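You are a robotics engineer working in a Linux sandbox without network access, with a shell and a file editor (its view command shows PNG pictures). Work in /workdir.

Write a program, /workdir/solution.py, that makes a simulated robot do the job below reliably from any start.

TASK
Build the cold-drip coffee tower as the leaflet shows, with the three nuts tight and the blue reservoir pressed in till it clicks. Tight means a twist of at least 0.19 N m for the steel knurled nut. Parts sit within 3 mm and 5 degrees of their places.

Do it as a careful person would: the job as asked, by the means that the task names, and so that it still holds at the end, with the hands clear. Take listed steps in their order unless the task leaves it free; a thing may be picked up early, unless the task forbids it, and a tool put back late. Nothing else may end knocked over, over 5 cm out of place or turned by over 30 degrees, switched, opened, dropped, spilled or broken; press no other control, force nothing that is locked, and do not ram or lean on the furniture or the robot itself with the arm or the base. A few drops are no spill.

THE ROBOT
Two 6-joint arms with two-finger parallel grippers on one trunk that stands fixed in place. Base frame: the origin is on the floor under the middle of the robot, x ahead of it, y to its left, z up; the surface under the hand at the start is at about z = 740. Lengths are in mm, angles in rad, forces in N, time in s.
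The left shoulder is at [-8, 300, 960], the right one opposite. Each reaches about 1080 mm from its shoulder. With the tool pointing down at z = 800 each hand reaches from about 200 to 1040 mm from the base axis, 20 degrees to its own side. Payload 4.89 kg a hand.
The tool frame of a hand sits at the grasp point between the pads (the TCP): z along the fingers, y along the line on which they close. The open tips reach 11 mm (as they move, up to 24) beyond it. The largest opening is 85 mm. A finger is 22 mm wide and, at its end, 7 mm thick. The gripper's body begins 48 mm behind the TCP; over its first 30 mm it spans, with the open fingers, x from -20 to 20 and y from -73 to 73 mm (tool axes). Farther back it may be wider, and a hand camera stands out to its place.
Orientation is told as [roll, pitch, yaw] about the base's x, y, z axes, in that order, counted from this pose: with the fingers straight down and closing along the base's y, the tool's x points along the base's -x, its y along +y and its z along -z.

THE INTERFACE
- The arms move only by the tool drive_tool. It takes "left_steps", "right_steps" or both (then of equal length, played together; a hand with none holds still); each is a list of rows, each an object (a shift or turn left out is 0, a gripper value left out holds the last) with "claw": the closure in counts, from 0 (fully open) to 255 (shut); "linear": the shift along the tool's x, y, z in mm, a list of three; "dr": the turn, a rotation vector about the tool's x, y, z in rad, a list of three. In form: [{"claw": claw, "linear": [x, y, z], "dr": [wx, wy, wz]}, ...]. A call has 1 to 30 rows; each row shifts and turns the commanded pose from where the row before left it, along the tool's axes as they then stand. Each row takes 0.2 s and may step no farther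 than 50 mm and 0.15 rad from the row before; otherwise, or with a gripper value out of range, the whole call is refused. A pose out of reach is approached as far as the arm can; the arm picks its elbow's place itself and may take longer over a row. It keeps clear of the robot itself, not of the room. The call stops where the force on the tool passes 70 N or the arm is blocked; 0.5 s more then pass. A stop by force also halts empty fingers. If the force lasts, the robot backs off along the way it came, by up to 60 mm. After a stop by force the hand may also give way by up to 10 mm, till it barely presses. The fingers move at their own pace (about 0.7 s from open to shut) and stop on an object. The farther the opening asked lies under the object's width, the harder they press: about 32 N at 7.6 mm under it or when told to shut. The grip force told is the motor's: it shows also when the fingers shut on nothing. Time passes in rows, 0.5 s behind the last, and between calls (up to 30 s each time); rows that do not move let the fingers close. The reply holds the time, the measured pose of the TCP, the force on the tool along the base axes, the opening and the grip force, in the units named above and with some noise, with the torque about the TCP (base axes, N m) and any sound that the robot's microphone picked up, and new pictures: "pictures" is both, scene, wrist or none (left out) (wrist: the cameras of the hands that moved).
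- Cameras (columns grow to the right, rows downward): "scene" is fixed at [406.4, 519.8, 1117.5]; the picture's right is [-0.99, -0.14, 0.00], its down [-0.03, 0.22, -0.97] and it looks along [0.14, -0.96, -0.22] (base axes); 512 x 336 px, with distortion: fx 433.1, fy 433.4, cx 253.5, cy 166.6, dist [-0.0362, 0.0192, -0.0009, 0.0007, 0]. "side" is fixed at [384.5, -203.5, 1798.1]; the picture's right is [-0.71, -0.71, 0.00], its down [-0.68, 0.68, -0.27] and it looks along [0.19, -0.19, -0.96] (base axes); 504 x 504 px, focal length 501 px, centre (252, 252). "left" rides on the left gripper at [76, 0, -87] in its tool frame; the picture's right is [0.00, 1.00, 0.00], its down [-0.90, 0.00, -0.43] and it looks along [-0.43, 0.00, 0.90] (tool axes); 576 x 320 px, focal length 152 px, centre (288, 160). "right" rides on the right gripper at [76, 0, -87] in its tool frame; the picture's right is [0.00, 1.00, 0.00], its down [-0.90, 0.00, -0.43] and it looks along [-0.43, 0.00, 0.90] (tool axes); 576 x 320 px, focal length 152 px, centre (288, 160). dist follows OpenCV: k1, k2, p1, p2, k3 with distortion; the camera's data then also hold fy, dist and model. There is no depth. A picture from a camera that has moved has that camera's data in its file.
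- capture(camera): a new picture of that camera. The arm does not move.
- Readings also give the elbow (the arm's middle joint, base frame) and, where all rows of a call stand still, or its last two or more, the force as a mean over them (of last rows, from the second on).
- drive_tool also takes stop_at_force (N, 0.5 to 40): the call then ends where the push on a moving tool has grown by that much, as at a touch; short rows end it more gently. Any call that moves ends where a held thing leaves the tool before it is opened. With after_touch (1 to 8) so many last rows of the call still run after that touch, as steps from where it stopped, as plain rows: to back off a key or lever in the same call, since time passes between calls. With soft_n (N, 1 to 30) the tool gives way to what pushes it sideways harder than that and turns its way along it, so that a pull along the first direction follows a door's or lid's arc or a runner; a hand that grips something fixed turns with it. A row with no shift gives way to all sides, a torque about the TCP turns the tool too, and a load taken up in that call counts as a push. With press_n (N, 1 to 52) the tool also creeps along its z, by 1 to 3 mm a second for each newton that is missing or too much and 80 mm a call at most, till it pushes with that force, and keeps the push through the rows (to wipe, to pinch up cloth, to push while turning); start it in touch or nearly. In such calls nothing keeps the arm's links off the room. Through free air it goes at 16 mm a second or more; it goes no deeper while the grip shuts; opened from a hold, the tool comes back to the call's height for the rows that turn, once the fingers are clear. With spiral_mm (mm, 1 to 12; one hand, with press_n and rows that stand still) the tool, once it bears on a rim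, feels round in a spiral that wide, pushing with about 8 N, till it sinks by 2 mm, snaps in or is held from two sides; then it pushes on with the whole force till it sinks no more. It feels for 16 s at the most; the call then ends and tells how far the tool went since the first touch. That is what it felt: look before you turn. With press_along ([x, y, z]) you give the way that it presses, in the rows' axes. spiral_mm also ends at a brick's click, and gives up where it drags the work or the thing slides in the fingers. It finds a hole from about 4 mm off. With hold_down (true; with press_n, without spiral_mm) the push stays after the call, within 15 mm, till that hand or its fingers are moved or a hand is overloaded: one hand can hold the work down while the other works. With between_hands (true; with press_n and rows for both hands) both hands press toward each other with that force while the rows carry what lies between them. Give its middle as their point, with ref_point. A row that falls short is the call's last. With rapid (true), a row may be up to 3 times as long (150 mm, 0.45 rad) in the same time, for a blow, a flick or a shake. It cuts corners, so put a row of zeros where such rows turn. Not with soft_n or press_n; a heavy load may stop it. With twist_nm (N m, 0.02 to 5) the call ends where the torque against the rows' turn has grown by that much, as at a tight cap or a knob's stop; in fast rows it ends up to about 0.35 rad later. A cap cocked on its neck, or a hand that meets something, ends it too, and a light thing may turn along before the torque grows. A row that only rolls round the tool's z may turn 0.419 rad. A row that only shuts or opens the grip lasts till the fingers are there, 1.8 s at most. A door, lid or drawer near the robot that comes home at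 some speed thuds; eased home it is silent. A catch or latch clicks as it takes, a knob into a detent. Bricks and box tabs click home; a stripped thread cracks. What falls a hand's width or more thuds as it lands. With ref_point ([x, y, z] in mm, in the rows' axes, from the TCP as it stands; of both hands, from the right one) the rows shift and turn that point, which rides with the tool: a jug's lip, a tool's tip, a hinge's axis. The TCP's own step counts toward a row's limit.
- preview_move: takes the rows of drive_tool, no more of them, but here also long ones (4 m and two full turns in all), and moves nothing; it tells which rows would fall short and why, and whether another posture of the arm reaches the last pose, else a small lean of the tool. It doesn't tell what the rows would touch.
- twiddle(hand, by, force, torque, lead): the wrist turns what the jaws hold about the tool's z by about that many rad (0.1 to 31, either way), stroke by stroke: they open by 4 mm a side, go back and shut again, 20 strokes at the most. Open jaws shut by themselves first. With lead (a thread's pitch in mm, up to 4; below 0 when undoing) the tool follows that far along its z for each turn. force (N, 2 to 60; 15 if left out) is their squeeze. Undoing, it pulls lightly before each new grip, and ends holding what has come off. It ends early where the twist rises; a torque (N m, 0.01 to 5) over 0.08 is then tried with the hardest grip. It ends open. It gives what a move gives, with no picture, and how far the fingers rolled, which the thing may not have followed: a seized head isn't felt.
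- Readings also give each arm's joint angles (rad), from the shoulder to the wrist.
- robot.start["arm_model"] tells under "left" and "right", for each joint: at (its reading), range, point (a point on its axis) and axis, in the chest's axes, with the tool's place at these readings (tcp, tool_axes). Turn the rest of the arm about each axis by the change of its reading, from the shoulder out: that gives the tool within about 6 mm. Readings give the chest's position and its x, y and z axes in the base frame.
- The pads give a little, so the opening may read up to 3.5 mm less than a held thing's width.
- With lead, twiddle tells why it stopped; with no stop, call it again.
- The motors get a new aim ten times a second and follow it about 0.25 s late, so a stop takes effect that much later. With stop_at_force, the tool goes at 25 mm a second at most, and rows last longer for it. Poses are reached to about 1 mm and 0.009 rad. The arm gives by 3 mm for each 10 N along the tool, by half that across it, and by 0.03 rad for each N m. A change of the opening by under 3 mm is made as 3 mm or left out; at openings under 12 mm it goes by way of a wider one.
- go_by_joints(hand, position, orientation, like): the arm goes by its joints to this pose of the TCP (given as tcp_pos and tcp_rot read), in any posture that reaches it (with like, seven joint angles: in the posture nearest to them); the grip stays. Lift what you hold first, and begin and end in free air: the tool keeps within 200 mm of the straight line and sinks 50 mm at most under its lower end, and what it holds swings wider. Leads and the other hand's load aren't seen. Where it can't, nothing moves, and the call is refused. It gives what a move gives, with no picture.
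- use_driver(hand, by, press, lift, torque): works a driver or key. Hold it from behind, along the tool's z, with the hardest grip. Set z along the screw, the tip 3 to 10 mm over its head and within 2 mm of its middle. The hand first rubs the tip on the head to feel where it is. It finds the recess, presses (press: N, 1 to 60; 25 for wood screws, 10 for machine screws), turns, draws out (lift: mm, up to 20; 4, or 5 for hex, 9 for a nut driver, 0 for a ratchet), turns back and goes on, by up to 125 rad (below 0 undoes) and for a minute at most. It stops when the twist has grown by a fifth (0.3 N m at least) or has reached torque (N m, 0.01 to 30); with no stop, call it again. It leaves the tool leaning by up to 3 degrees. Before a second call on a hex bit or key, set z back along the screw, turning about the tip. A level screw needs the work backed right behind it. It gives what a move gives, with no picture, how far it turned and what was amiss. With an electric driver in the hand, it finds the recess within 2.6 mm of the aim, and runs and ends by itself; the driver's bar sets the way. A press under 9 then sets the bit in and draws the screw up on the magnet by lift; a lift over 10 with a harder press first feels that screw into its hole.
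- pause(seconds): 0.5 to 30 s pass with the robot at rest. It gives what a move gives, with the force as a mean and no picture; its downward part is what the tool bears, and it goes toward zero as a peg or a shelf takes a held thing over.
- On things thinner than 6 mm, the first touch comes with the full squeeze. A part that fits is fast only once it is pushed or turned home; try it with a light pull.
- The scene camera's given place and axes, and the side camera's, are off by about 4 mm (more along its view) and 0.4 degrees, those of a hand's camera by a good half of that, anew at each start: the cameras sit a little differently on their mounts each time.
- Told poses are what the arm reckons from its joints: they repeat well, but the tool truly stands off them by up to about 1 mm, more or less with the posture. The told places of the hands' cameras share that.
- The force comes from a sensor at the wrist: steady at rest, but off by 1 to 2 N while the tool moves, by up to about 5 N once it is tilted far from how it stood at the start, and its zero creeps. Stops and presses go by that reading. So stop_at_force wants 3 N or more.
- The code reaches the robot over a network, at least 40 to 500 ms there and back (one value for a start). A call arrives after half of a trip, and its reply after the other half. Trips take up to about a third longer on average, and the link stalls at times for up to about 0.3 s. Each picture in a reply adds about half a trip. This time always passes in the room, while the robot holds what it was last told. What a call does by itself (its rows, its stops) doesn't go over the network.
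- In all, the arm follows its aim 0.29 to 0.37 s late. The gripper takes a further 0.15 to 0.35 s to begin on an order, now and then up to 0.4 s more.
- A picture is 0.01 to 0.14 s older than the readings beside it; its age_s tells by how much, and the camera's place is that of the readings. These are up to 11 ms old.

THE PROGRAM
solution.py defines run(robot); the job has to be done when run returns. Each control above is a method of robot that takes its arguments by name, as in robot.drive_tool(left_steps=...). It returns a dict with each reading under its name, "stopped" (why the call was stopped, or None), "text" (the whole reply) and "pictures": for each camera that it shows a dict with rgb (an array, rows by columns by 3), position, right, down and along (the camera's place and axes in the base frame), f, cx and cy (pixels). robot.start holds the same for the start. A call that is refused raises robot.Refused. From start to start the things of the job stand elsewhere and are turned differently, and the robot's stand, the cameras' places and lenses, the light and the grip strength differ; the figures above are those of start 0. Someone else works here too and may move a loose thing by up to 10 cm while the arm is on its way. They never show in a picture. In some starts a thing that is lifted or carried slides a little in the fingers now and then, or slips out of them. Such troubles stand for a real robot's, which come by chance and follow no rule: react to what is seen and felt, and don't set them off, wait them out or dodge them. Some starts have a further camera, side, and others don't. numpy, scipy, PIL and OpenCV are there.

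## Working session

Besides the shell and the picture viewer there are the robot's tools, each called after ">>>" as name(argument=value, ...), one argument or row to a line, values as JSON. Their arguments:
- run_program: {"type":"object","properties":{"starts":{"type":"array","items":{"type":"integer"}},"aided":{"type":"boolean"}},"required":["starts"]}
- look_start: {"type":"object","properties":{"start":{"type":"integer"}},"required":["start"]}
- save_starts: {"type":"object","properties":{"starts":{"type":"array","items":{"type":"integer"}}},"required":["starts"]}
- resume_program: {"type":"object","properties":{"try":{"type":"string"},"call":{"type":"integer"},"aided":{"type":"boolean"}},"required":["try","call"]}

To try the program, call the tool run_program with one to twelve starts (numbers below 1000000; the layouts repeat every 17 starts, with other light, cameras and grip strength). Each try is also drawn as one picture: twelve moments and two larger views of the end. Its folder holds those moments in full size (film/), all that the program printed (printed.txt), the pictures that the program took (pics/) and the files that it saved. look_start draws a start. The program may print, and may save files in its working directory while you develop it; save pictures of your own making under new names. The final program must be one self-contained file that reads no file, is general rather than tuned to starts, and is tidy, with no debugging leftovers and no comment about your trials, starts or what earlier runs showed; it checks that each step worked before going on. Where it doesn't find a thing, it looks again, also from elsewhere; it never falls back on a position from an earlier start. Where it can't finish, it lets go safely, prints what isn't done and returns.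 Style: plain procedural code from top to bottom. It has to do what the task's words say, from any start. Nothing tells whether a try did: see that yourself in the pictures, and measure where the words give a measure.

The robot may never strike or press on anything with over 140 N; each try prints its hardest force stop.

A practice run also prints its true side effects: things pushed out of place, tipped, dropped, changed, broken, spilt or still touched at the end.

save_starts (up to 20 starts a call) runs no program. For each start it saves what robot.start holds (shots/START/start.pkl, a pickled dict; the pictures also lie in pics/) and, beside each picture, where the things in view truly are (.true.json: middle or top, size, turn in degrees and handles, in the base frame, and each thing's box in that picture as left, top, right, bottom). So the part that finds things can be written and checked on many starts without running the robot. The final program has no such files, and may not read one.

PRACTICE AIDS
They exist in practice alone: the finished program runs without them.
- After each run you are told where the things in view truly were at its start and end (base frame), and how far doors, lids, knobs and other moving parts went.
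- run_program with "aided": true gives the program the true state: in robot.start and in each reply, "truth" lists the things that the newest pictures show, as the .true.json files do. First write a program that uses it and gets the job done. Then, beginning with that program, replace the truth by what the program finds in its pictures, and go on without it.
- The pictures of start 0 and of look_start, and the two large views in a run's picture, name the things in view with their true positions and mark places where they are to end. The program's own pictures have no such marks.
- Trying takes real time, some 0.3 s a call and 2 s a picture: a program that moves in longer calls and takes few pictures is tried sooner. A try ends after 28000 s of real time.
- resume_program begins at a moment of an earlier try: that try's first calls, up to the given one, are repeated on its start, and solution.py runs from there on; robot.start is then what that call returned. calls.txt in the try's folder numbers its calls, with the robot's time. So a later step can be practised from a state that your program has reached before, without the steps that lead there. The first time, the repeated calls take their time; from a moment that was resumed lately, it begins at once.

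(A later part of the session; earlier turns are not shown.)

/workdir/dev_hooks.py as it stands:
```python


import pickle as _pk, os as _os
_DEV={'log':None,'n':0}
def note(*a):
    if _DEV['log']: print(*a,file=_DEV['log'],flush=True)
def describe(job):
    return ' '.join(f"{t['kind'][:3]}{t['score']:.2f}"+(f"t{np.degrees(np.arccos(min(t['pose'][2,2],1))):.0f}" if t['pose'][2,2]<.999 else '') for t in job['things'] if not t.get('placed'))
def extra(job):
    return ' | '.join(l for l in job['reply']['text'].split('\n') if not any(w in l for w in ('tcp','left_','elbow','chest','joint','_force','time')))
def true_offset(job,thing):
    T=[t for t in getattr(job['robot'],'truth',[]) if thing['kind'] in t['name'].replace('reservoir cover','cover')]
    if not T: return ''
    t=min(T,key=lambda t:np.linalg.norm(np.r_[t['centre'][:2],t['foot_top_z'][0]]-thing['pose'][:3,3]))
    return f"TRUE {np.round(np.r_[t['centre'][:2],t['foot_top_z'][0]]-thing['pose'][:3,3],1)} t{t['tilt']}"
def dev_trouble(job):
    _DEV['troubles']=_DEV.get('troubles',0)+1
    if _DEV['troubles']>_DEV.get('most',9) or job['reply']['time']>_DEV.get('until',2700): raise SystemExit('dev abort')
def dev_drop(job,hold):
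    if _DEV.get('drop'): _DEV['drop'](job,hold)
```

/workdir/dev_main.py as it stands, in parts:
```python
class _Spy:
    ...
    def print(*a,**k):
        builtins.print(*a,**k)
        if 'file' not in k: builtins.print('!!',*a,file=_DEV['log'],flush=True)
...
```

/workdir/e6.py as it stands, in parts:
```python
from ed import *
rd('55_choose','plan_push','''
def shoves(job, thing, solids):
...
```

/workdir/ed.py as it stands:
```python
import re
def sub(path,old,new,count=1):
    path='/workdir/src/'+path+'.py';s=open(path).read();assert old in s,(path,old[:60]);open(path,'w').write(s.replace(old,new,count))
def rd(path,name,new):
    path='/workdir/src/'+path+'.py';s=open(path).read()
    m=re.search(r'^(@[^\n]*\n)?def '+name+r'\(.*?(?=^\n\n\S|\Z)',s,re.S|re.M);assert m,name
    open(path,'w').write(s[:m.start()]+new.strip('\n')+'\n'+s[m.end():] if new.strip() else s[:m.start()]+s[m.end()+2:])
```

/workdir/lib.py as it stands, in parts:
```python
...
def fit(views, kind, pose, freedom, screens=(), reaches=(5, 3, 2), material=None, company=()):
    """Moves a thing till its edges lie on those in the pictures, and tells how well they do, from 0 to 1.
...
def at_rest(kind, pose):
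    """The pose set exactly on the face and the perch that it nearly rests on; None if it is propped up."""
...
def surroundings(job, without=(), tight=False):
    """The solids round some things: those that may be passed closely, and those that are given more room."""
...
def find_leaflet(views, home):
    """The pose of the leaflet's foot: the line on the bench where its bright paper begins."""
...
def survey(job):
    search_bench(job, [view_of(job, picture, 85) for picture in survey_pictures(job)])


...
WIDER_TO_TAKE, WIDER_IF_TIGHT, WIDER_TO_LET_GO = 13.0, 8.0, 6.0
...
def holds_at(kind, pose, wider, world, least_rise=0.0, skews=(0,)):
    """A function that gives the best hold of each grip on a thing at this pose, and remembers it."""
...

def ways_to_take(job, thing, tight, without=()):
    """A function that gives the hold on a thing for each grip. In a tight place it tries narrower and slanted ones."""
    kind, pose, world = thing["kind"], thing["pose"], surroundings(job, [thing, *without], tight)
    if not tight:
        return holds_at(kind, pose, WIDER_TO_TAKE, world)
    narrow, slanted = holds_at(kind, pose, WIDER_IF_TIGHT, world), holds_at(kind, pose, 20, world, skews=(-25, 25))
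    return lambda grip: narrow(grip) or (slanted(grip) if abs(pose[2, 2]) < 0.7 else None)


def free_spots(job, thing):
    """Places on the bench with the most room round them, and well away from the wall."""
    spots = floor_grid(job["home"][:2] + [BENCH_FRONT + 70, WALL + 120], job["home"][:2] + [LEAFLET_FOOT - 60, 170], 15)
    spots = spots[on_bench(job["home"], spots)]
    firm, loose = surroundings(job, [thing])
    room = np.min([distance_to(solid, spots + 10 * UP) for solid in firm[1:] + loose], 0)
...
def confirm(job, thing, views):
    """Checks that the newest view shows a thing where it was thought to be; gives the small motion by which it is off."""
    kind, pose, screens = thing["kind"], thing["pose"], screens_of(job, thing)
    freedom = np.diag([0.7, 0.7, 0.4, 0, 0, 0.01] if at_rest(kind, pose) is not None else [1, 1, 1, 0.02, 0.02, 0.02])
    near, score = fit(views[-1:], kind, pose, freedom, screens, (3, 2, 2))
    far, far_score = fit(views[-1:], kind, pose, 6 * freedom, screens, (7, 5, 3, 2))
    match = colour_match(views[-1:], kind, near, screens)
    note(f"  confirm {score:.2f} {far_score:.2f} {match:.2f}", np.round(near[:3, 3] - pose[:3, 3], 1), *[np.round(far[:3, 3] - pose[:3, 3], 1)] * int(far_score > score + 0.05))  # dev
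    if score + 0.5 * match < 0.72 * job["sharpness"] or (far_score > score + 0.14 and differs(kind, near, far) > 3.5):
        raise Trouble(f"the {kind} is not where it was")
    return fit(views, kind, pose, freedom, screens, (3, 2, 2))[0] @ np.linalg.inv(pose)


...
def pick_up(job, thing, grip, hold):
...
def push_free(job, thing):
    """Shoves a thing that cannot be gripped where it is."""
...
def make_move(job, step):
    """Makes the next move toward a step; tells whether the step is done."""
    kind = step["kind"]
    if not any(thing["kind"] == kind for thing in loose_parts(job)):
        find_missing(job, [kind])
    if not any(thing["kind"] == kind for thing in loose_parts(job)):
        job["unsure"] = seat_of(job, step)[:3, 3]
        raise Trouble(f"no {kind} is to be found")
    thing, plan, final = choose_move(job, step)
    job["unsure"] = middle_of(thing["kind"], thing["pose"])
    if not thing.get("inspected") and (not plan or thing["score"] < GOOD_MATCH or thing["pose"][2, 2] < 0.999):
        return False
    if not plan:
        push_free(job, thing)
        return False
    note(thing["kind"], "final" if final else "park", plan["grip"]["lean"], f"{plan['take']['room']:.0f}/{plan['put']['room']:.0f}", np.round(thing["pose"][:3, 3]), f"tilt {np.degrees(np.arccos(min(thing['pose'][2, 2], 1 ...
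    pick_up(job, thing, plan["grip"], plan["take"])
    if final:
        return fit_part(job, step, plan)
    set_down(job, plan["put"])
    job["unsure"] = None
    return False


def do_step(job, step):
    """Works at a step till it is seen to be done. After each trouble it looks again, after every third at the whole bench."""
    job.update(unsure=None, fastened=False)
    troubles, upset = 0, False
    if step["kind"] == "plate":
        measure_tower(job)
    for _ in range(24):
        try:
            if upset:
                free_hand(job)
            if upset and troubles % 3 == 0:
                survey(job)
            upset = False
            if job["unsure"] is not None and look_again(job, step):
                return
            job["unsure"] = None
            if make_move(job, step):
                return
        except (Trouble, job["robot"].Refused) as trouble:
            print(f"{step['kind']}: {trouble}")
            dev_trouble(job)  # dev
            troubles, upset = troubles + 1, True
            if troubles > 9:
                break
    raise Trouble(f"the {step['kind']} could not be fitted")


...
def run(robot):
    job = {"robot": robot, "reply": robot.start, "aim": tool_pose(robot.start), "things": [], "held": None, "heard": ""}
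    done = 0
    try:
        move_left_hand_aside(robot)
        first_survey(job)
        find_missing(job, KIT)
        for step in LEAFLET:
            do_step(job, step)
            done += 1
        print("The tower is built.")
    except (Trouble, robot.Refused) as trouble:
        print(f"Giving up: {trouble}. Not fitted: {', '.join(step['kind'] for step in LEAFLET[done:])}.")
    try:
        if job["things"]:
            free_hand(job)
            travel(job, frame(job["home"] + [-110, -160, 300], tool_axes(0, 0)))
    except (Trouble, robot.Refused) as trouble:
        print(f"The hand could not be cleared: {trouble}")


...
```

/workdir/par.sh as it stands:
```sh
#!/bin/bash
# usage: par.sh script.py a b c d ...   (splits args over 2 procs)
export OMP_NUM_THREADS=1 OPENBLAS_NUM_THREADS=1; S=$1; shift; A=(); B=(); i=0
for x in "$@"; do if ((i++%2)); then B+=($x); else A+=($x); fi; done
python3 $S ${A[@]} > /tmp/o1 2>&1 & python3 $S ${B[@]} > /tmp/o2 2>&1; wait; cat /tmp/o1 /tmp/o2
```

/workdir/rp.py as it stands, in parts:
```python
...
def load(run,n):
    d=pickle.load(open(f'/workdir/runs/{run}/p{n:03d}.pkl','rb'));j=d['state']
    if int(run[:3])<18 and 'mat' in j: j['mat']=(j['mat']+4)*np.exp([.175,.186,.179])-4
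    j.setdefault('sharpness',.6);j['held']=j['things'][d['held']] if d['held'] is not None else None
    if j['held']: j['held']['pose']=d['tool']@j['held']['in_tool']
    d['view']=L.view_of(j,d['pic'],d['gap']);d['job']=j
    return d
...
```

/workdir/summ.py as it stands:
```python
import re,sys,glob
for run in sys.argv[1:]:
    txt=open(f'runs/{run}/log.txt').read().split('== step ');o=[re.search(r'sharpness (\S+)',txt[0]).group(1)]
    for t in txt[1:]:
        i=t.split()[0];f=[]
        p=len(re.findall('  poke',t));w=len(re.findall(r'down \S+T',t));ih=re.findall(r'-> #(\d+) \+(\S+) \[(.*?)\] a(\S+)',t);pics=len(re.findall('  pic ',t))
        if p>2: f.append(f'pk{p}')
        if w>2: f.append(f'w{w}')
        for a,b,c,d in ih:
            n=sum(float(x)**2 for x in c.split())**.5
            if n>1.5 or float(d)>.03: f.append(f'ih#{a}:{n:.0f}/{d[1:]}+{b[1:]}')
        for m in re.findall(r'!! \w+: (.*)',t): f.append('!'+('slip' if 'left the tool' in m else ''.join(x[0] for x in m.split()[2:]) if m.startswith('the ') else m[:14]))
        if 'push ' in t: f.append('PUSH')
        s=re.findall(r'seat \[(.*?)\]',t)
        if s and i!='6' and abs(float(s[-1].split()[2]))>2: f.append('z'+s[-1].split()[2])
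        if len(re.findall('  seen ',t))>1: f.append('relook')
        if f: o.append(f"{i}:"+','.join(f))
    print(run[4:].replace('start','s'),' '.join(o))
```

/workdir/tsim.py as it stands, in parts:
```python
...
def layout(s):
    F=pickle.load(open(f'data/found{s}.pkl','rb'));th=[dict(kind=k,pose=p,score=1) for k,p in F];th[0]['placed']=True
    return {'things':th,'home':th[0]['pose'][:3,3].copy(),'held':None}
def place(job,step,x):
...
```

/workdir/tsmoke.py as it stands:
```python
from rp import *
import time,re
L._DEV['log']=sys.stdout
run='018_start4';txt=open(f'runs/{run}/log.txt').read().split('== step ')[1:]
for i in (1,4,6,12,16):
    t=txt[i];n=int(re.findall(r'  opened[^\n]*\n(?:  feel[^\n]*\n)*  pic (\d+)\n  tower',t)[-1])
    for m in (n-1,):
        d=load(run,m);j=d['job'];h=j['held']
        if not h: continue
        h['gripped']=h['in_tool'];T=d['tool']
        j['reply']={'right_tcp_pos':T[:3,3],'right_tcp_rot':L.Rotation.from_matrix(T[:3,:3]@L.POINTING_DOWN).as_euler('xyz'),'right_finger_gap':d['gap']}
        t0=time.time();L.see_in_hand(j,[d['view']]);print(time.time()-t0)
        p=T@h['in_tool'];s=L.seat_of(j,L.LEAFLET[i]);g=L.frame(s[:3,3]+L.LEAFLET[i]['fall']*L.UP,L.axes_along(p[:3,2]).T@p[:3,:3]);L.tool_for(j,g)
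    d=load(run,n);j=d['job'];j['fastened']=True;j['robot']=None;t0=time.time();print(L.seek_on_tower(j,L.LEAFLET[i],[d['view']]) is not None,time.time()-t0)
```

```bash
cd /workdir && python3 - <<'EOF'
from ed import *
sub('60_act','''    freedom = np.diag([0.7, 0.7, 0.4, 0, 0, 0.01] if at_rest(kind, pose) is not None else [1, 1, 1, 0.02, 0.02, 0.02])
    near, score = fit(views[-1:], kind, pose, freedom, screens, (3, 2, 2))
    far, far_score = fit(views[-1:], kind, pose, 6 * freedom, screens, (7, 5, 3, 2))
''','''    resting = at_rest(kind, pose) is not None
    freedom = np.diag([0.7, 0.7, 0.4, 0, 0, 0.01] if resting else [1, 1, 1, 0.02, 0.02, 0.02])
    near, score = fit(views[-1:], kind, pose, freedom, screens, (3, 2, 2))
    far, far_score = fit(views[-1:], kind, pose, freedom * ([6, 6, 1, 1, 1, 6] if resting else 6), screens, (7, 5, 3, 2))
''')
rd('55_choose','ways_to_take','''def ways_to_take(job, thing, tight, without=()):
    """A function that gives the hold on a thing for each grip. In a tight place it tries narrower and slanted ones.

    Grips at a lean that has failed again and again are left out."""
    kind, pose, world = thing["kind"], thing["pose"], surroundings(job, [thing, *without], tight)
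    straight = holds_at(kind, pose, WIDER_IF_TIGHT if tight else WIDER_TO_TAKE, world)
    slanted = holds_at(kind, pose, 20, world, skews=(-25, 25))

    def hold(grip):
        if job["failed"].count((kind, grip["lean"])) > 1 + tight:
            return None
        return straight(grip) or (slanted(grip) if tight and abs(pose[2, 2]) < 0.7 else None)
    return hold
''')
sub('70_run','''    if not plan:
        push_free(job, thing)
        return False
''','''    if not plan:
        job["failed"].clear()
        push_free(job, thing)
        return False
''')
sub('70_run','''    pick_up(job, thing, plan["grip"], plan["take"])
''','''    job["failed"].append((thing["kind"], plan["grip"]["lean"]))
    pick_up(job, thing, plan["grip"], plan["take"])
    job["failed"].clear()
''')
sub('70_run','''job.update(unsure=None, fastened=False)
    troubles''','''job.update(unsure=None, fastened=False, failed=[])
    troubles''')
sub('70_run','''        except (Trouble, job["robot"].Refused) as trouble:
            print(f"{step['kind']}: {trouble}")
''','''        except (Trouble, ValueError, job["robot"].Refused) as trouble:
            print(f"{step['kind']}: {trouble}")
''')
sub('70_run','''    except (Trouble, robot.Refused) as trouble:
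        print(f"Giving''','''    except (Trouble, ValueError, robot.Refused) as trouble:
        print(f"Giving''')
sub('70_run','''    except (Trouble, robot.Refused) as trouble:
        print(f"The hand''','''    except (Trouble, ValueError, robot.Refused) as trouble:
        print(f"The hand''')
s=open('dev_hooks.py').read()
s=s.replace("def dev_trouble(job):\n","def dev_trouble(job):\n    import sys,traceback\n    if isinstance(sys.exc_info()[1],ValueError): note('VALUEERROR',traceback.format_exc()[-900:])\n").replace("_DEV.get('most',9)","_DEV.get('most',14)").replace("_DEV.get('until',2700)","_DEV.get('until',3300)")
open('dev_hooks.py','w').write(s)
s=open('tsim.py').read()
s=s.replace("'held':None}","'held':None,'failed':[],'leaflet':pickle.load(open('data/leaf.pkl','rb'))[s]}")
open('tsim.py','w').write(s)
EOF
./mk; cat > q.py <<'EOF'
from label import *
pickle.dump([L.find_leaflet(survey(s)[0],dict(pickle.load(open(f'data/found{s}.pkl','rb')))['tower'][:3,3]) for s in range(17)],open('data/leaf.pkl','wb'))
EOF
python3 q.py; time ./par.sh tsim.py $(seq 0 16)
```

```text
0 15s  | res>PL 70:10/10 pla 0:10/10 | nut>P 30:9/9 nut 0:10/10
2 17s  | spr>P 30:8/8 spr 0:10/7 | nut>P 15:10/10 nut 0:10/10 | nut>P 30:9/9 nut 0:10/10 | res>PL 90:9/10 dri>PL 130:10/10 dri 56:10/6
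4 21s  | cyl>P 30:10/10 cyl 0:10/10 | fil>P 15:10/10 fil 0:10/5 | nut>P 15:10/10 nut 0:10/10 | res>PL -130:10/10 res 70:10/10
6 14s  | spr>P 30:8/8 spr 0:10/7 | res>PL 90:10/10 pla 0:10/10 | nut>P 38:8/8 nut 0:10/10
8 12s  | nut>P 15:10/10 nut 0:10/10
10 14s  | nut>P 30:9/9 nut 0:10/10 | res>PL 46:10/10 nut>P 30:9/9 nut 0:10/10
12 14s  | spr>P 30:8/8 spr 0:10/7 | nut>P 30:8/9 nut 0:10/10
14 15s  | fil>P 30:10/10 fil 0:10/5 | res>PL 90:10/10 pla 0:10/10 | nut>P 15:10/10 nut 0:10/10 | nut>P 15:10/10 nut 0:10/10
16 15s  | car>P 15:10/10 car 0:10/7 | nut>P 30:9/9 nut 0:10/10
1 19s  | fil>P 30:10/10 fil 0:10/5 | res>PL 56:10/10 pla 0:10/10 | nut>P 15:10/10 nut 0:10/10
3 15s  | spr>P 30:8/8 spr 0:10/7 | res>PL 46:10/10 pla 0:10/10 | nut>P 15:10/10 nut 0:10/10
5 15s  | spr>P 30:8/8 spr 0:10/7 | nut 0:6/10 | res>PL 130:10/10 res 46:10/10
7 13s  | spr>P 30:8/8 spr 0:10/7 | res 90:6/10
9 21s  | spr>P 30:8/8 spr 0:10/7 | nut>P 15:10/10 nut 0:10/10 | nut>P 30:9/9 nut 0:10/10
11 16s  | cyl>P 30:10/10 cyl 0:10/10 | res>PL 46:10/10 pla 0:10/10 | nut>P 30:9/9 nut 0:10/10
13 19s  | car>P 30:10/10 car 0:10/7 | cyl>P 30:10/10 cyl 0:10/10 | fil>P 15:10/10 fil 0:10/5 | nut>P 30:9/9 nut 0:10/10
15 15s  | spr>P 30:7/8 spr 0:10/7 | nut>P 30:9/9 nut 0:10/10
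real	2m17.467s
user	4m28.200s
sys	0m0.150s
```

```bash
cd /workdir && ./mk dev_main.py && python3 tsmoke.py 2>&1 | tail -3; rm -rf src_020; cp -r src src_020; rm -rf runs/01[0-5]_* 2>/dev/null
```

```text
  seen 1.23 rest 0.72 [1.5 0.8 0.3] 1.7
  seated 
True 0.11328768730163574
```

>>> run_program(
  starts=[39,48,51,53,55,60,62,64,67,58],
  aided=true,
)

```text
start 39: the program ran to its end; ended at 460 s after 173 calls; force stops 8, the hardest at 91 N; side effects: tower filter broken; picture: runs/020_start39/film.png
truly, at the start (base frame, mm): coffee carafe middle [750.0, -364.0, 776.0], turned -96.0 degrees; copper sleeve middle [502.0, -424.0, 794.0], turned -98.0 degrees; copper sleeve middle [496.0, -471.0, 794.0], turned -98.0 degrees; copper sleeve middle [489.0, -517.0, 794.0], turned -98.0 degrees; three-armed plate middle [958.0, -205.0, 746.0], turned -92.0 degrees; copper sleeve middle [557.0, -432.0, 794.0], turned -98.0 degrees; copper sleeve middle [550.0, -478.0, 794.0], turned -98.0 degrees; copper sleeve middle [544.0, -525.0, 794.0], turned -98.0 degrees; three-armed plate middle [956.0, -381.0, 746.0], turned -95.0 degrees; grounds cylinder middle [906.0, -437.0, 783.0], turned -53.0 degrees; white stone filter middle [649.0, -167.0, 757.0], turned 114.0 degrees; black drip spreader middle [628.0, -509.0, 749.0], turned 150.0 degrees; brass dripper middle [749.0, -475.0, 761.0], turned 110.0 degrees; walnut reservoir cover middle [566.0, -326.0, 754.0], turned -66.0 degrees; steel knurled nut middle [676.0, -363.0, 749.0], turned -59.0 degrees; steel knurled nut middle [478.0, -280.0, 749.0], turned 21.0 degrees
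truly, at the end (base frame, mm): coffee carafe middle [526.0, -68.0, 787.0], turned -145.0 degrees; copper sleeve middle [502.0, -424.0, 794.0], turned -98.0 degrees; copper sleeve middle [496.0, -471.0, 794.0], turned -98.0 degrees; copper sleeve middle [489.0, -517.0, 794.0], turned -98.0 degrees; three-armed plate middle [958.0, -205.0, 746.0], turned -92.0 degrees; copper sleeve middle [557.0, -432.0, 794.0], turned -98.0 degrees; copper sleeve middle [550.0, -478.0, 794.0], turned -98.0 degrees; copper sleeve middle [544.0, -525.0, 794.0], turned -98.0 degrees; three-armed plate middle [956.0, -381.0, 746.0], turned -95.0 degrees; grounds cylinder middle [906.0, -437.0, 783.0], turned -53.0 degrees; white stone filter middle [-8433.0, 1697.0, -59999.0], turned 87.0 degrees; black drip spreader middle [628.0, -509.0, 749.0], turned 150.0 degrees; brass dripper middle [749.0, -475.0, 761.0], turned 110.0 degrees; walnut reservoir cover middle [566.0, -326.0, 754.0], turned -66.0 degrees; steel knurled nut middle [676.0, -363.0, 749.0], turned -59.0 degrees; steel knurled nut middle [478.0, -280.0, 749.0], turned 21.0 degrees
carafe: the tower is not seen where it should be
carafe: stopped in row 18 (right hand): the held thing left the tool; the commanded pose is now the measured one
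carafe: stopped in row 30 (right hand): the force on the tool passed its limit at 70 N (the readings are from after the stop); the commanded pose is now the measured one
carafe: stopped in row 15 (right hand): the force on the tool passed its limit at 76 N (the readings are from after the stop); the commanded pose is now the measured one
carafe: stopped in row 5 (right hand): the force on the tool passed its limit at 78 N (the readings are from after the stop); the commanded pose is now the measured one
carafe: stopped in row 4 (right hand): the force on the tool passed its limit at 91 N (the readings are from after the stop); the commanded pose is now the measured one
carafe: stopped in row 9 (right hand): the force on the tool passed its limit at 86 N (the readings are from after the stop); the commanded pose is now the measured one
carafe: stopped in row 3 (right hand): the force on the tool passed its limit at 85 N (the readings are from after the stop); the commanded pose is now the measured one
carafe: stopped in row 5 (right hand): the force on the tool passed its limit at 83 N (the readings are from after the stop); the commanded pose is now the measured one
carafe: stopped in row 3 (right hand): the force on the tool passed its limit at 90 N (the readings are from after the stop); the commanded pose is now the measured one
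Giving up: the carafe could not be fitted. Not fitted: carafe, sleeve, sleeve, sleeve, plate, cylinder, filter, spreader, sleeve, sleeve, sleeve, plate, nut, nut, nut, dripper, reservoir, cover.

start 48: the program ran to its end; ended at 1988 s after 691 calls; force stops 0; side effects: none; picture: runs/020_start48/film.png
truly, at the start (base frame, mm): coffee carafe middle [439.0, -358.0, 776.0], turned 158.0 degrees; copper sleeve middle [311.0, -477.0, 794.0], turned -98.0 degrees; copper sleeve middle [304.0, -524.0, 794.0], turned -98.0 degrees; copper sleeve middle [297.0, -570.0, 794.0], turned -98.0 degrees; three-armed plate middle [748.0, -240.0, 746.0], turned -83.0 degrees; copper sleeve middle [365.0, -485.0, 794.0], turned -98.0 degrees; copper sleeve middle [358.0, -532.0, 794.0], turned -98.0 degrees; copper sleeve middle [351.0, -578.0, 794.0], turned -98.0 degrees; three-armed plate middle [746.0, -393.0, 746.0], turned -95.0 degrees; grounds cylinder middle [433.0, -460.0, 771.0], turned 69.0 degrees; white stone filter middle [514.0, -569.0, 757.0], turned -83.0 degrees; black drip spreader middle [382.0, -251.0, 749.0], turned 24.0 degrees; brass dripper middle [778.0, -574.0, 761.0], turned -125.0 degrees; walnut reservoir cover middle [528.0, -463.0, 754.0], turned 179.0 degrees; steel knurled nut middle [799.0, -500.0, 749.0], turned 24.0 degrees; steel knurled nut middle [707.0, -512.0, 749.0], turned -50.0 degrees
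truly, at the end (base frame, mm): coffee carafe middle [583.0, -244.0, 790.0], turned 174.0 degrees; copper sleeve middle [639.0, -243.0, 804.0], turned 9.0 degrees; copper sleeve middle [556.0, -293.0, 900.0], turned 37.0 degrees; copper sleeve middle [556.0, -293.0, 804.0], turned 18.0 degrees; three-armed plate middle [598.0, -244.0, 852.0], turned -90.0 degrees; copper sleeve middle [554.0, -196.0, 804.0], turned -9.0 degrees; copper sleeve middle [554.0, -196.0, 900.0], turned -38.0 degrees; copper sleeve middle [640.0, -243.0, 900.0], turned -5.0 degrees; three-armed plate middle [597.0, -243.0, 948.0], turned -89.0 degrees; grounds cylinder middle [584.0, -243.0, 873.0], turned 97.0 degrees; white stone filter middle [584.0, -244.0, 879.0], turned -98.0 degrees; black drip spreader middle [584.0, -243.0, 907.0], turned 25.0 degrees; brass dripper middle [584.0, -243.0, 951.0], turned -64.0 degrees; walnut reservoir cover middle [584.0, -243.0, 1046.0], turned -166.0 degrees; steel knurled nut middle [556.0, -293.0, 963.0], turned 61.0 degrees; steel knurled nut middle [555.0, -196.0, 963.0], turned 11.0 degrees
The tower is built.

start 51: the program ran to its end; ended at 1825 s after 633 calls; force stops 0; side effects: none; picture: runs/020_start51/film.png
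truly, at the start (base frame, mm): coffee carafe middle [478.0, -241.0, 776.0], turned -156.0 degrees; copper sleeve middle [377.0, -506.0, 794.0], turned -100.0 degrees; copper sleeve middle [370.0, -553.0, 794.0], turned -100.0 degrees; copper sleeve middle [362.0, -599.0, 794.0], turned -100.0 degrees; three-armed plate middle [799.0, -274.0, 746.0], turned -4.0 degrees; copper sleeve middle [432.0, -516.0, 794.0], turned -100.0 degrees; copper sleeve middle [424.0, -562.0, 794.0], turned -100.0 degrees; copper sleeve middle [416.0, -608.0, 794.0], turned -100.0 degrees; three-armed plate middle [816.0, -467.0, 746.0], turned -92.0 degrees; grounds cylinder middle [541.0, -438.0, 771.0], turned -109.0 degrees; white stone filter middle [503.0, -530.0, 757.0], turned -71.0 degrees; black drip spreader middle [558.0, -622.0, 749.0], turned -128.0 degrees; brass dripper middle [745.0, -620.0, 761.0], turned 59.0 degrees; walnut reservoir cover middle [586.0, -529.0, 754.0], turned -72.0 degrees; steel knurled nut middle [460.0, -659.0, 749.0], turned 174.0 degrees; steel knurled nut middle [445.0, -380.0, 749.0], turned 60.0 degrees
truly, at the end (base frame, mm): coffee carafe middle [633.0, -295.0, 790.0], turned -156.0 degrees; copper sleeve middle [689.0, -295.0, 804.0], turned -11.0 degrees; copper sleeve middle [605.0, -344.0, 900.0], turned -68.0 degrees; copper sleeve middle [690.0, -295.0, 900.0], turned -39.0 degrees; three-armed plate middle [647.0, -294.0, 852.0], turned -90.0 degrees; copper sleeve middle [605.0, -343.0, 804.0], turned -24.0 degrees; copper sleeve middle [605.0, -246.0, 900.0], turned -69.0 degrees; copper sleeve middle [605.0, -246.0, 804.0], turned -22.0 degrees; three-armed plate middle [648.0, -295.0, 948.0], turned -90.0 degrees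; grounds cylinder middle [633.0, -294.0, 873.0], turned -95.0 degrees; white stone filter middle [633.0, -295.0, 879.0], turned -38.0 degrees; black drip spreader middle [633.0, -295.0, 907.0], turned -8.0 degrees; brass dripper middle [634.0, -296.0, 951.0], turned 106.0 degrees; walnut reservoir cover middle [634.0, -295.0, 1046.0], turned -42.0 degrees; steel knurled nut middle [605.0, -343.0, 963.0], turned 157.0 degrees; steel knurled nut middle [689.0, -295.0, 963.0], turned 38.0 degrees
The tower is built.

start 53: the program ran to its end; ended at 1849 s after 684 calls; force stops 0; side effects: none; picture: runs/020_start53/film.png
truly, at the start (base frame, mm): coffee carafe middle [569.0, -391.0, 776.0], turned 98.0 degrees; copper sleeve middle [471.0, -501.0, 794.0], turned -77.0 degrees; copper sleeve middle [482.0, -547.0, 794.0], turned -77.0 degrees; copper sleeve middle [492.0, -593.0, 794.0], turned -77.0 degrees; three-armed plate middle [890.0, -211.0, 746.0], turned -89.0 degrees; copper sleeve middle [525.0, -489.0, 794.0], turned -77.0 degrees; copper sleeve middle [535.0, -535.0, 794.0], turned -77.0 degrees; copper sleeve middle [546.0, -581.0, 794.0], turned -77.0 degrees; three-armed plate middle [903.0, -419.0, 746.0], turned -86.0 degrees; grounds cylinder middle [903.0, -299.0, 771.0], turned -165.0 degrees; white stone filter middle [614.0, -170.0, 757.0], turned 12.0 degrees; black drip spreader middle [697.0, -574.0, 749.0], turned -103.0 degrees; brass dripper middle [888.0, -591.0, 757.0], turned 10.0 degrees; walnut reservoir cover middle [667.0, -417.0, 754.0], turned 148.0 degrees; steel knurled nut middle [598.0, -587.0, 749.0], turned -149.0 degrees; steel knurled nut middle [605.0, -497.0, 749.0], turned -128.0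 degrees
truly, at the end (base frame, mm): coffee carafe middle [733.0, -245.0, 790.0], turned 113.0 degrees; copper sleeve middle [704.0, -196.0, 804.0], turned -25.0 degrees; copper sleeve middle [789.0, -245.0, 900.0], turned -31.0 degrees; copper sleeve middle [789.0, -245.0, 804.0], turned 70.0 degrees; three-armed plate middle [747.0, -245.0, 948.0], turned -90.0 degrees; copper sleeve middle [705.0, -197.0, 900.0], turned -32.0 degrees; copper sleeve middle [705.0, -294.0, 900.0], turned -24.0 degrees; copper sleeve middle [705.0, -293.0, 804.0], turned -20.0 degrees; three-armed plate middle [747.0, -244.0, 852.0], turned -90.0 degrees; grounds cylinder middle [732.0, -244.0, 873.0], turned -165.0 degrees; white stone filter middle [732.0, -245.0, 879.0], turned -5.0 degrees; black drip spreader middle [733.0, -244.0, 907.0], turned -27.0 degrees; brass dripper middle [734.0, -246.0, 951.0], turned 167.0 degrees; walnut reservoir cover middle [734.0, -246.0, 1046.0], turned 164.0 degrees; steel knurled nut middle [705.0, -294.0, 963.0], turned -52.0 degrees; steel knurled nut middle [705.0, -197.0, 963.0], turned -140.0 degrees
The tower is built.

start 55: the program ran to its end; ended at 1712 s after 648 calls; force stops 0; side effects: none; picture: runs/020_start55/film.png
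truly, at the start (base frame, mm): coffee carafe middle [499.0, -341.0, 776.0], turned -93.0 degrees; copper sleeve middle [247.0, -438.0, 794.0], turned -85.0 degrees; copper sleeve middle [252.0, -485.0, 794.0], turned -85.0 degrees; copper sleeve middle [256.0, -532.0, 794.0], turned -85.0 degrees; three-armed plate middle [707.0, -180.0, 746.0], turned -83.0 degrees; copper sleeve middle [302.0, -433.0, 794.0], turned -85.0 degrees; copper sleeve middle [306.0, -480.0, 794.0], turned -85.0 degrees; copper sleeve middle [311.0, -527.0, 794.0], turned -85.0 degrees; three-armed plate middle [685.0, -385.0, 746.0], turned -90.0 degrees; grounds cylinder middle [720.0, -500.0, 771.0], turned -175.0 degrees; white stone filter middle [308.0, -359.0, 757.0], turned -106.0 degrees; black drip spreader middle [493.0, -473.0, 749.0], turned -75.0 degrees; brass dripper middle [551.0, -551.0, 761.0], turned 102.0 degrees; walnut reservoir cover middle [382.0, -511.0, 754.0], turned 29.0 degrees; steel knurled nut middle [432.0, -383.0, 749.0], turned -16.0 degrees; steel knurled nut middle [527.0, -408.0, 749.0], turned -4.0 degrees
truly, at the end (base frame, mm): coffee carafe middle [531.0, -194.0, 790.0], turned -93.0 degrees; copper sleeve middle [588.0, -194.0, 804.0], turned 79.0 degrees; copper sleeve middle [504.0, -146.0, 900.0], turned -54.0 degrees; copper sleeve middle [504.0, -243.0, 804.0], turned 81.0 degrees; three-armed plate middle [546.0, -195.0, 852.0], turned -90.0 degrees; copper sleeve middle [505.0, -243.0, 900.0], turned -56.0 degrees; copper sleeve middle [588.0, -194.0, 900.0], turned 93.0 degrees; copper sleeve middle [505.0, -146.0, 804.0], turned 43.0 degrees; three-armed plate middle [546.0, -194.0, 948.0], turned -90.0 degrees; grounds cylinder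 middle [531.0, -195.0, 873.0], turned -84.0 degrees; white stone filter middle [531.0, -195.0, 879.0], turned 57.0 degrees; black drip spreader middle [531.0, -195.0, 907.0], turned 15.0 degrees; brass dripper middle [531.0, -194.0, 951.0], turned -170.0 degrees; walnut reservoir cover middle [531.0, -193.0, 1046.0], turned 119.0 degrees; steel knurled nut middle [588.0, -194.0, 963.0], turned -9.0 degrees; steel knurled nut middle [504.0, -146.0, 963.0], turned 12.0 degrees
The tower is built.

start 60: the program ran to its end; ended at 1801 s after 663 calls; force stops 0; side effects: none; picture: runs/020_start60/film.png
truly, at the start (base frame, mm): coffee carafe middle [489.0, -334.0, 776.0], turned 14.0 degrees; copper sleeve middle [267.0, -402.0, 794.0], turned -94.0 degrees; copper sleeve middle [264.0, -449.0, 794.0], turned -94.0 degrees; copper sleeve middle [261.0, -496.0, 794.0], turned -94.0 degrees; three-armed plate middle [696.0, -192.0, 746.0], turned -101.0 degrees; copper sleeve middle [322.0, -405.0, 794.0], turned -94.0 degrees; copper sleeve middle [319.0, -452.0, 794.0], turned -94.0 degrees; copper sleeve middle [316.0, -499.0, 794.0], turned -94.0 degrees; three-armed plate middle [706.0, -406.0, 746.0], turned -90.0 degrees; grounds cylinder middle [459.0, -446.0, 771.0], turned 20.0 degrees; white stone filter middle [360.0, -184.0, 757.0], turned -14.0 degrees; black drip spreader middle [417.0, -539.0, 749.0], turned -40.0 degrees; brass dripper middle [542.0, -439.0, 761.0], turned -114.0 degrees; walnut reservoir cover middle [290.0, -300.0, 754.0], turned 150.0 degrees; steel knurled nut middle [386.0, -430.0, 749.0], turned -73.0 degrees; steel knurled nut middle [703.0, -506.0, 749.0], turned -97.0 degrees
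truly, at the end (base frame, mm): coffee carafe middle [532.0, -194.0, 790.0], turned 14.0 degrees; copper sleeve middle [504.0, -147.0, 804.0], turned 68.0 degrees; copper sleeve middle [505.0, -243.0, 900.0], turned -67.0 degrees; copper sleeve middle [505.0, -243.0, 804.0], turned 73.0 degrees; three-armed plate middle [526.0, -182.0, 948.0], turned 30.0 degrees; copper sleeve middle [504.0, -146.0, 900.0], turned -52.0 degrees; copper sleeve middle [590.0, -194.0, 900.0], turned 38.0 degrees; copper sleeve middle [589.0, -194.0, 804.0], turned 102.0 degrees; three-armed plate middle [547.0, -194.0, 852.0], turned -90.0 degrees; grounds cylinder middle [534.0, -195.0, 873.0], turned -71.0 degrees; white stone filter middle [535.0, -194.0, 879.0], turned -32.0 degrees; black drip spreader middle [534.0, -194.0, 907.0], turned 35.0 degrees; brass dripper middle [532.0, -194.0, 951.0], turned -88.0 degrees; walnut reservoir cover middle [532.0, -194.0, 1046.0], turned 15.0 degrees; steel knurled nut middle [589.0, -194.0, 963.0], turned -56.0 degrees; steel knurled nut middle [505.0, -243.0, 963.0], turned -94.0 degrees
plate: stopped in row 4 (right hand): the held thing left the tool; the commanded pose is now the measured one
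cylinder: the cylinder is not where it was
The tower is built.

start 62: the program ran to its end; ended at 1828 s after 632 calls; force stops 0; side effects: none; picture: runs/020_start62/film.png
truly, at the start (base frame, mm): coffee carafe middle [336.0, -330.0, 776.0], turned -172.0 degrees; copper sleeve middle [329.0, -447.0, 794.0], turned -72.0 degrees; copper sleeve middle [344.0, -492.0, 794.0], turned -72.0 degrees; copper sleeve middle [358.0, -537.0, 794.0], turned -72.0 degrees; three-armed plate middle [804.0, -203.0, 746.0], turned -76.0 degrees; copper sleeve middle [382.0, -431.0, 794.0], turned -72.0 degrees; copper sleeve middle [396.0, -476.0, 794.0], turned -72.0 degrees; copper sleeve middle [410.0, -520.0, 794.0], turned -72.0 degrees; three-armed plate middle [801.0, -386.0, 746.0], turned -83.0 degrees; grounds cylinder middle [562.0, -519.0, 771.0], turned 87.0 degrees; white stone filter middle [502.0, -278.0, 757.0], turned -88.0 degrees; black drip spreader middle [421.0, -236.0, 749.0], turned -76.0 degrees; brass dripper middle [558.0, -450.0, 761.0], turned -19.0 degrees; walnut reservoir cover middle [596.0, -363.0, 754.0], turned 55.0 degrees; steel knurled nut middle [483.0, -507.0, 749.0], turned 32.0 degrees; steel knurled nut middle [448.0, -343.0, 749.0], turned 23.0 degrees
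truly, at the end (base frame, mm): coffee carafe middle [632.0, -194.0, 790.0], turned -67.0 degrees; copper sleeve middle [604.0, -146.0, 804.0], turned 90.0 degrees; copper sleeve middle [689.0, -194.0, 804.0], turned 163.0 degrees; copper sleeve middle [606.0, -244.0, 804.0], turned 45.0 degrees; three-armed plate middle [626.0, -182.0, 852.0], turned 30.0 degrees; copper sleeve middle [605.0, -243.0, 900.0], turned -42.0 degrees; copper sleeve middle [605.0, -146.0, 900.0], turned -3.0 degrees; copper sleeve middle [689.0, -194.0, 900.0], turned 18.0 degrees; three-armed plate middle [647.0, -194.0, 948.0], turned -89.0 degrees; grounds cylinder middle [633.0, -194.0, 873.0], turned 154.0 degrees; white stone filter middle [633.0, -194.0, 879.0], turned -87.0 degrees; black drip spreader middle [633.0, -195.0, 907.0], turned -90.0 degrees; brass dripper middle [633.0, -193.0, 951.0], turned 27.0 degrees; walnut reservoir cover middle [633.0, -193.0, 1046.0], turned 86.0 degrees; steel knurled nut middle [606.0, -243.0, 963.0], turned 111.0 degrees; steel knurled nut middle [689.0, -194.0, 963.0], turned 25.0 degrees
The tower is built.

start 64: the program ran to its end; ended at 1943 s after 674 calls; force stops 0; side effects: none; picture: runs/020_start64/film.png
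truly, at the start (base frame, mm): coffee carafe middle [703.0, -607.0, 776.0], turned 108.0 degrees; copper sleeve middle [251.0, -531.0, 794.0], turned -104.0 degrees; copper sleeve middle [239.0, -576.0, 794.0], turned -104.0 degrees; copper sleeve middle [227.0, -622.0, 794.0], turned -104.0 degrees; three-armed plate middle [694.0, -273.0, 746.0], turned -108.0 degrees; copper sleeve middle [304.0, -544.0, 794.0], turned -104.0 degrees; copper sleeve middle [292.0, -590.0, 794.0], turned -104.0 degrees; copper sleeve middle [281.0, -635.0, 794.0], turned -104.0 degrees; three-armed plate middle [687.0, -484.0, 746.0], turned -93.0 degrees; grounds cylinder middle [498.0, -649.0, 771.0], turned -17.0 degrees; white stone filter middle [297.0, -412.0, 757.0], turned 91.0 degrees; black drip spreader middle [383.0, -343.0, 749.0], turned -161.0 degrees; brass dripper middle [608.0, -652.0, 761.0], turned -108.0 degrees; walnut reservoir cover middle [493.0, -538.0, 754.0], turned -109.0 degrees; steel knurled nut middle [441.0, -447.0, 749.0], turned -8.0 degrees; steel knurled nut middle [234.0, -389.0, 749.0], turned 143.0 degrees
truly, at the end (base frame, mm): coffee carafe middle [532.0, -295.0, 790.0], turned 78.0 degrees; copper sleeve middle [589.0, -294.0, 804.0], turned 91.0 degrees; copper sleeve middle [589.0, -294.0, 900.0], turned 68.0 degrees; copper sleeve middle [506.0, -344.0, 804.0], turned 65.0 degrees; three-armed plate middle [547.0, -295.0, 948.0], turned -89.0 degrees; copper sleeve middle [505.0, -246.0, 804.0], turned 21.0 degrees; copper sleeve middle [505.0, -247.0, 900.0], turned -44.0 degrees; copper sleeve middle [506.0, -344.0, 900.0], turned 25.0 degrees; three-armed plate middle [546.0, -294.0, 852.0], turned -90.0 degrees; grounds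 cylinder middle [531.0, -295.0, 873.0], turned 58.0 degrees; white stone filter middle [531.0, -295.0, 879.0], turned -102.0 degrees; black drip spreader middle [531.0, -295.0, 907.0], turned -146.0 degrees; brass dripper middle [533.0, -295.0, 951.0], turned -43.0 degrees; walnut reservoir cover middle [532.0, -296.0, 1046.0], turned -78.0 degrees; steel knurled nut middle [589.0, -294.0, 963.0], turned -5.0 degrees; steel knurled nut middle [505.0, -343.0, 963.0], turned -158.0 degrees
The tower is built.

start 67: the program ran to its end; ended at 1647 s after 636 calls; force stops 0; side effects: none; picture: runs/020_start67/film.png
truly, at the start (base frame, mm): coffee carafe middle [739.0, -526.0, 776.0], turned 128.0 degrees; copper sleeve middle [309.0, -479.0, 794.0], turned -97.0 degrees; copper sleeve middle [303.0, -525.0, 794.0], turned -97.0 degrees; copper sleeve middle [296.0, -572.0, 794.0], turned -97.0 degrees; three-armed plate middle [747.0, -232.0, 746.0], turned 91.0 degrees; copper sleeve middle [363.0, -486.0, 794.0], turned -97.0 degrees; copper sleeve middle [357.0, -533.0, 794.0], turned -97.0 degrees; copper sleeve middle [351.0, -579.0, 794.0], turned -97.0 degrees; three-armed plate middle [752.0, -393.0, 746.0], turned 1.0 degrees; grounds cylinder middle [763.0, -323.0, 771.0], turned 30.0 degrees; white stone filter middle [366.0, -314.0, 757.0], turned -137.0 degrees; black drip spreader middle [556.0, -551.0, 749.0], turned -72.0 degrees; brass dripper middle [644.0, -573.0, 763.0], turned -88.0 degrees; walnut reservoir cover middle [509.0, -429.0, 754.0], turned -70.0 degrees; steel knurled nut middle [465.0, -299.0, 749.0], turned 71.0 degrees; steel knurled nut middle [432.0, -468.0, 749.0], turned -32.0 degrees
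truly, at the end (base frame, mm): coffee carafe middle [582.0, -245.0, 790.0], turned -125.0 degrees; copper sleeve middle [554.0, -197.0, 804.0], turned 9.0 degrees; copper sleeve middle [638.0, -244.0, 900.0], turned 37.0 degrees; copper sleeve middle [639.0, -244.0, 804.0], turned 114.0 degrees; three-armed plate middle [576.0, -232.0, 852.0], turned 30.0 degrees; copper sleeve middle [555.0, -293.0, 804.0], turned -12.0 degrees; copper sleeve middle [555.0, -197.0, 900.0], turned -38.0 degrees; copper sleeve middle [556.0, -293.0, 900.0], turned -21.0 degrees; three-armed plate middle [576.0, -233.0, 948.0], turned 30.0 degrees; grounds cylinder middle [584.0, -244.0, 873.0], turned 30.0 degrees; white stone filter middle [584.0, -243.0, 879.0], turned -138.0 degrees; black drip spreader middle [585.0, -244.0, 907.0], turned 48.0 degrees; brass dripper middle [584.0, -244.0, 951.0], turned -29.0 degrees; walnut reservoir cover middle [584.0, -244.0, 1046.0], turned -54.0 degrees; steel knurled nut middle [555.0, -294.0, 963.0], turned 27.0 degrees; steel knurled nut middle [555.0, -197.0, 963.0], turned -10.0 degrees
The tower is built.

start 58: the program ran to its end; ended at 1739 s after 626 calls; force stops 0; side effects: none; picture: runs/020_start58/film.png
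truly, at the start (base frame, mm): coffee carafe middle [473.0, -279.0, 776.0], turned -178.0 degrees; copper sleeve middle [362.0, -524.0, 794.0], turned -91.0 degrees; copper sleeve middle [361.0, -571.0, 794.0], turned -91.0 degrees; copper sleeve middle [360.0, -618.0, 794.0], turned -91.0 degrees; three-armed plate middle [798.0, -301.0, 746.0], turned -93.0 degrees; copper sleeve middle [417.0, -525.0, 794.0], turned -91.0 degrees; copper sleeve middle [416.0, -572.0, 794.0], turned -91.0 degrees; copper sleeve middle [415.0, -619.0, 794.0], turned -91.0 degrees; three-armed plate middle [794.0, -476.0, 746.0], turned -83.0 degrees; grounds cylinder middle [773.0, -377.0, 771.0], turned 11.0 degrees; white stone filter middle [361.0, -334.0, 757.0], turned -65.0 degrees; black drip spreader middle [783.0, -619.0, 749.0], turned -60.0 degrees; brass dripper middle [626.0, -645.0, 761.0], turned -103.0 degrees; walnut reservoir cover middle [596.0, -480.0, 754.0], turned -98.0 degrees; steel knurled nut middle [541.0, -418.0, 749.0], turned 92.0 degrees; steel knurled nut middle [514.0, -507.0, 749.0], turned -164.0 degrees
truly, at the end (base frame, mm): coffee carafe middle [633.0, -295.0, 790.0], turned -175.0 degrees; copper sleeve middle [689.0, -295.0, 804.0], turned -6.0 degrees; copper sleeve middle [604.0, -343.0, 900.0], turned -46.0 degrees; copper sleeve middle [605.0, -247.0, 804.0], turned 15.0 degrees; three-armed plate middle [648.0, -295.0, 948.0], turned -90.0 degrees; copper sleeve middle [689.0, -295.0, 900.0], turned -67.0 degrees; copper sleeve middle [605.0, -344.0, 804.0], turned -19.0 degrees; copper sleeve middle [605.0, -246.0, 900.0], turned -30.0 degrees; three-armed plate middle [647.0, -295.0, 852.0], turned -91.0 degrees; grounds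 cylinder middle [634.0, -294.0, 873.0], turned 11.0 degrees; white stone filter middle [633.0, -295.0, 879.0], turned -55.0 degrees; black drip spreader middle [634.0, -295.0, 907.0], turned 15.0 degrees; brass dripper middle [633.0, -294.0, 951.0], turned -58.0 degrees; walnut reservoir cover middle [634.0, -295.0, 1046.0], turned -82.0 degrees; steel knurled nut middle [605.0, -343.0, 963.0], turned 84.0 degrees; steel knurled nut middle [605.0, -246.0, 963.0], turned -161.0 degrees
The tower is built.
```

```bash
cd /workdir && ls && ls runs | tail -30 && wc -l src/*.py && python summ.py 020_start39 | head -80
```

```text
__pycache__
ba.pkl
ba.py
base.py
cal.py
col.py
cols.pkl
data
data_old
dev_geo.py
dev_hooks.py
dev_main.py
dev_peek.py
dev_prev.py
dev_track.py
dims.py
dims2.py
e1.py
e2.py
e3.py
e4.py
e5.py
e6.py
e7.py
ed.py
fake.py
fing.pkl
fing.py
fitcol.py
geo.py
handcases.pkl
kin.py
label.py
labels.pkl
lg
lib.py
mk
mkhand.py
par.sh
pics
plotc.py
q.py
rp.py
runs
sc.py
shots
showf.py
solution.py
src
src_016
src_017
src_018
src_019
src_020
start0
summ.py
t1.py
t2.py
t3.py
t4.py
t5.py
tedge.py
tedge2.py
tedge3.py
tfake.py
tfind.py
tflip.py
tflip2.py
tflip3.py
th3.py
th4.py
th5.py
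thand.py
thand0.pkl
thand1.pkl
thand2.py
tinh.py
tinh2.py
tmap.py
tmat.py
tmc.py
tmc2.py
tmc3.py
tmem.py
tmount.py
tnb.py
towers.pkl
towers.py
tplan.py
tr.py
tseat.py
tsim.py
tsmoke.py
tst.py
ttow.py
tup.py
v
viz.py
018_start2
018_start26
018_start29
018_start3
018_start4
018_start6
018_start7
018_start8
019_start17
019_start18
019_start2
019_start22
019_start27
019_start28
019_start31
019_start36
019_start41
019_start42
019_start7
019_start8
020_start39
020_start48
020_start51
020_start53
020_start55
020_start58
020_start60
020_start62
020_start64
020_start67
    87 src/00_head.py
   132 src/05_parts.py
   135 src/10_arm.py
    82 src/20_move.py
    66 src/25_route.py
   178 src/30_see.py
   333 src/35_find.py
    96 src/40_world.py
   202 src/45_look.py
   130 src/50_plan.py
   181 src/55_choose.py
   347 src/60_act.py
   188 src/70_run.py
  2157 total
s39 0.61 0:!inswisb,!slip,!stopped in row,!stopped in row,!stopped in row,!stopped in row,!stopped in row,!stopped in row,!stopped in row,!stopped in row
```

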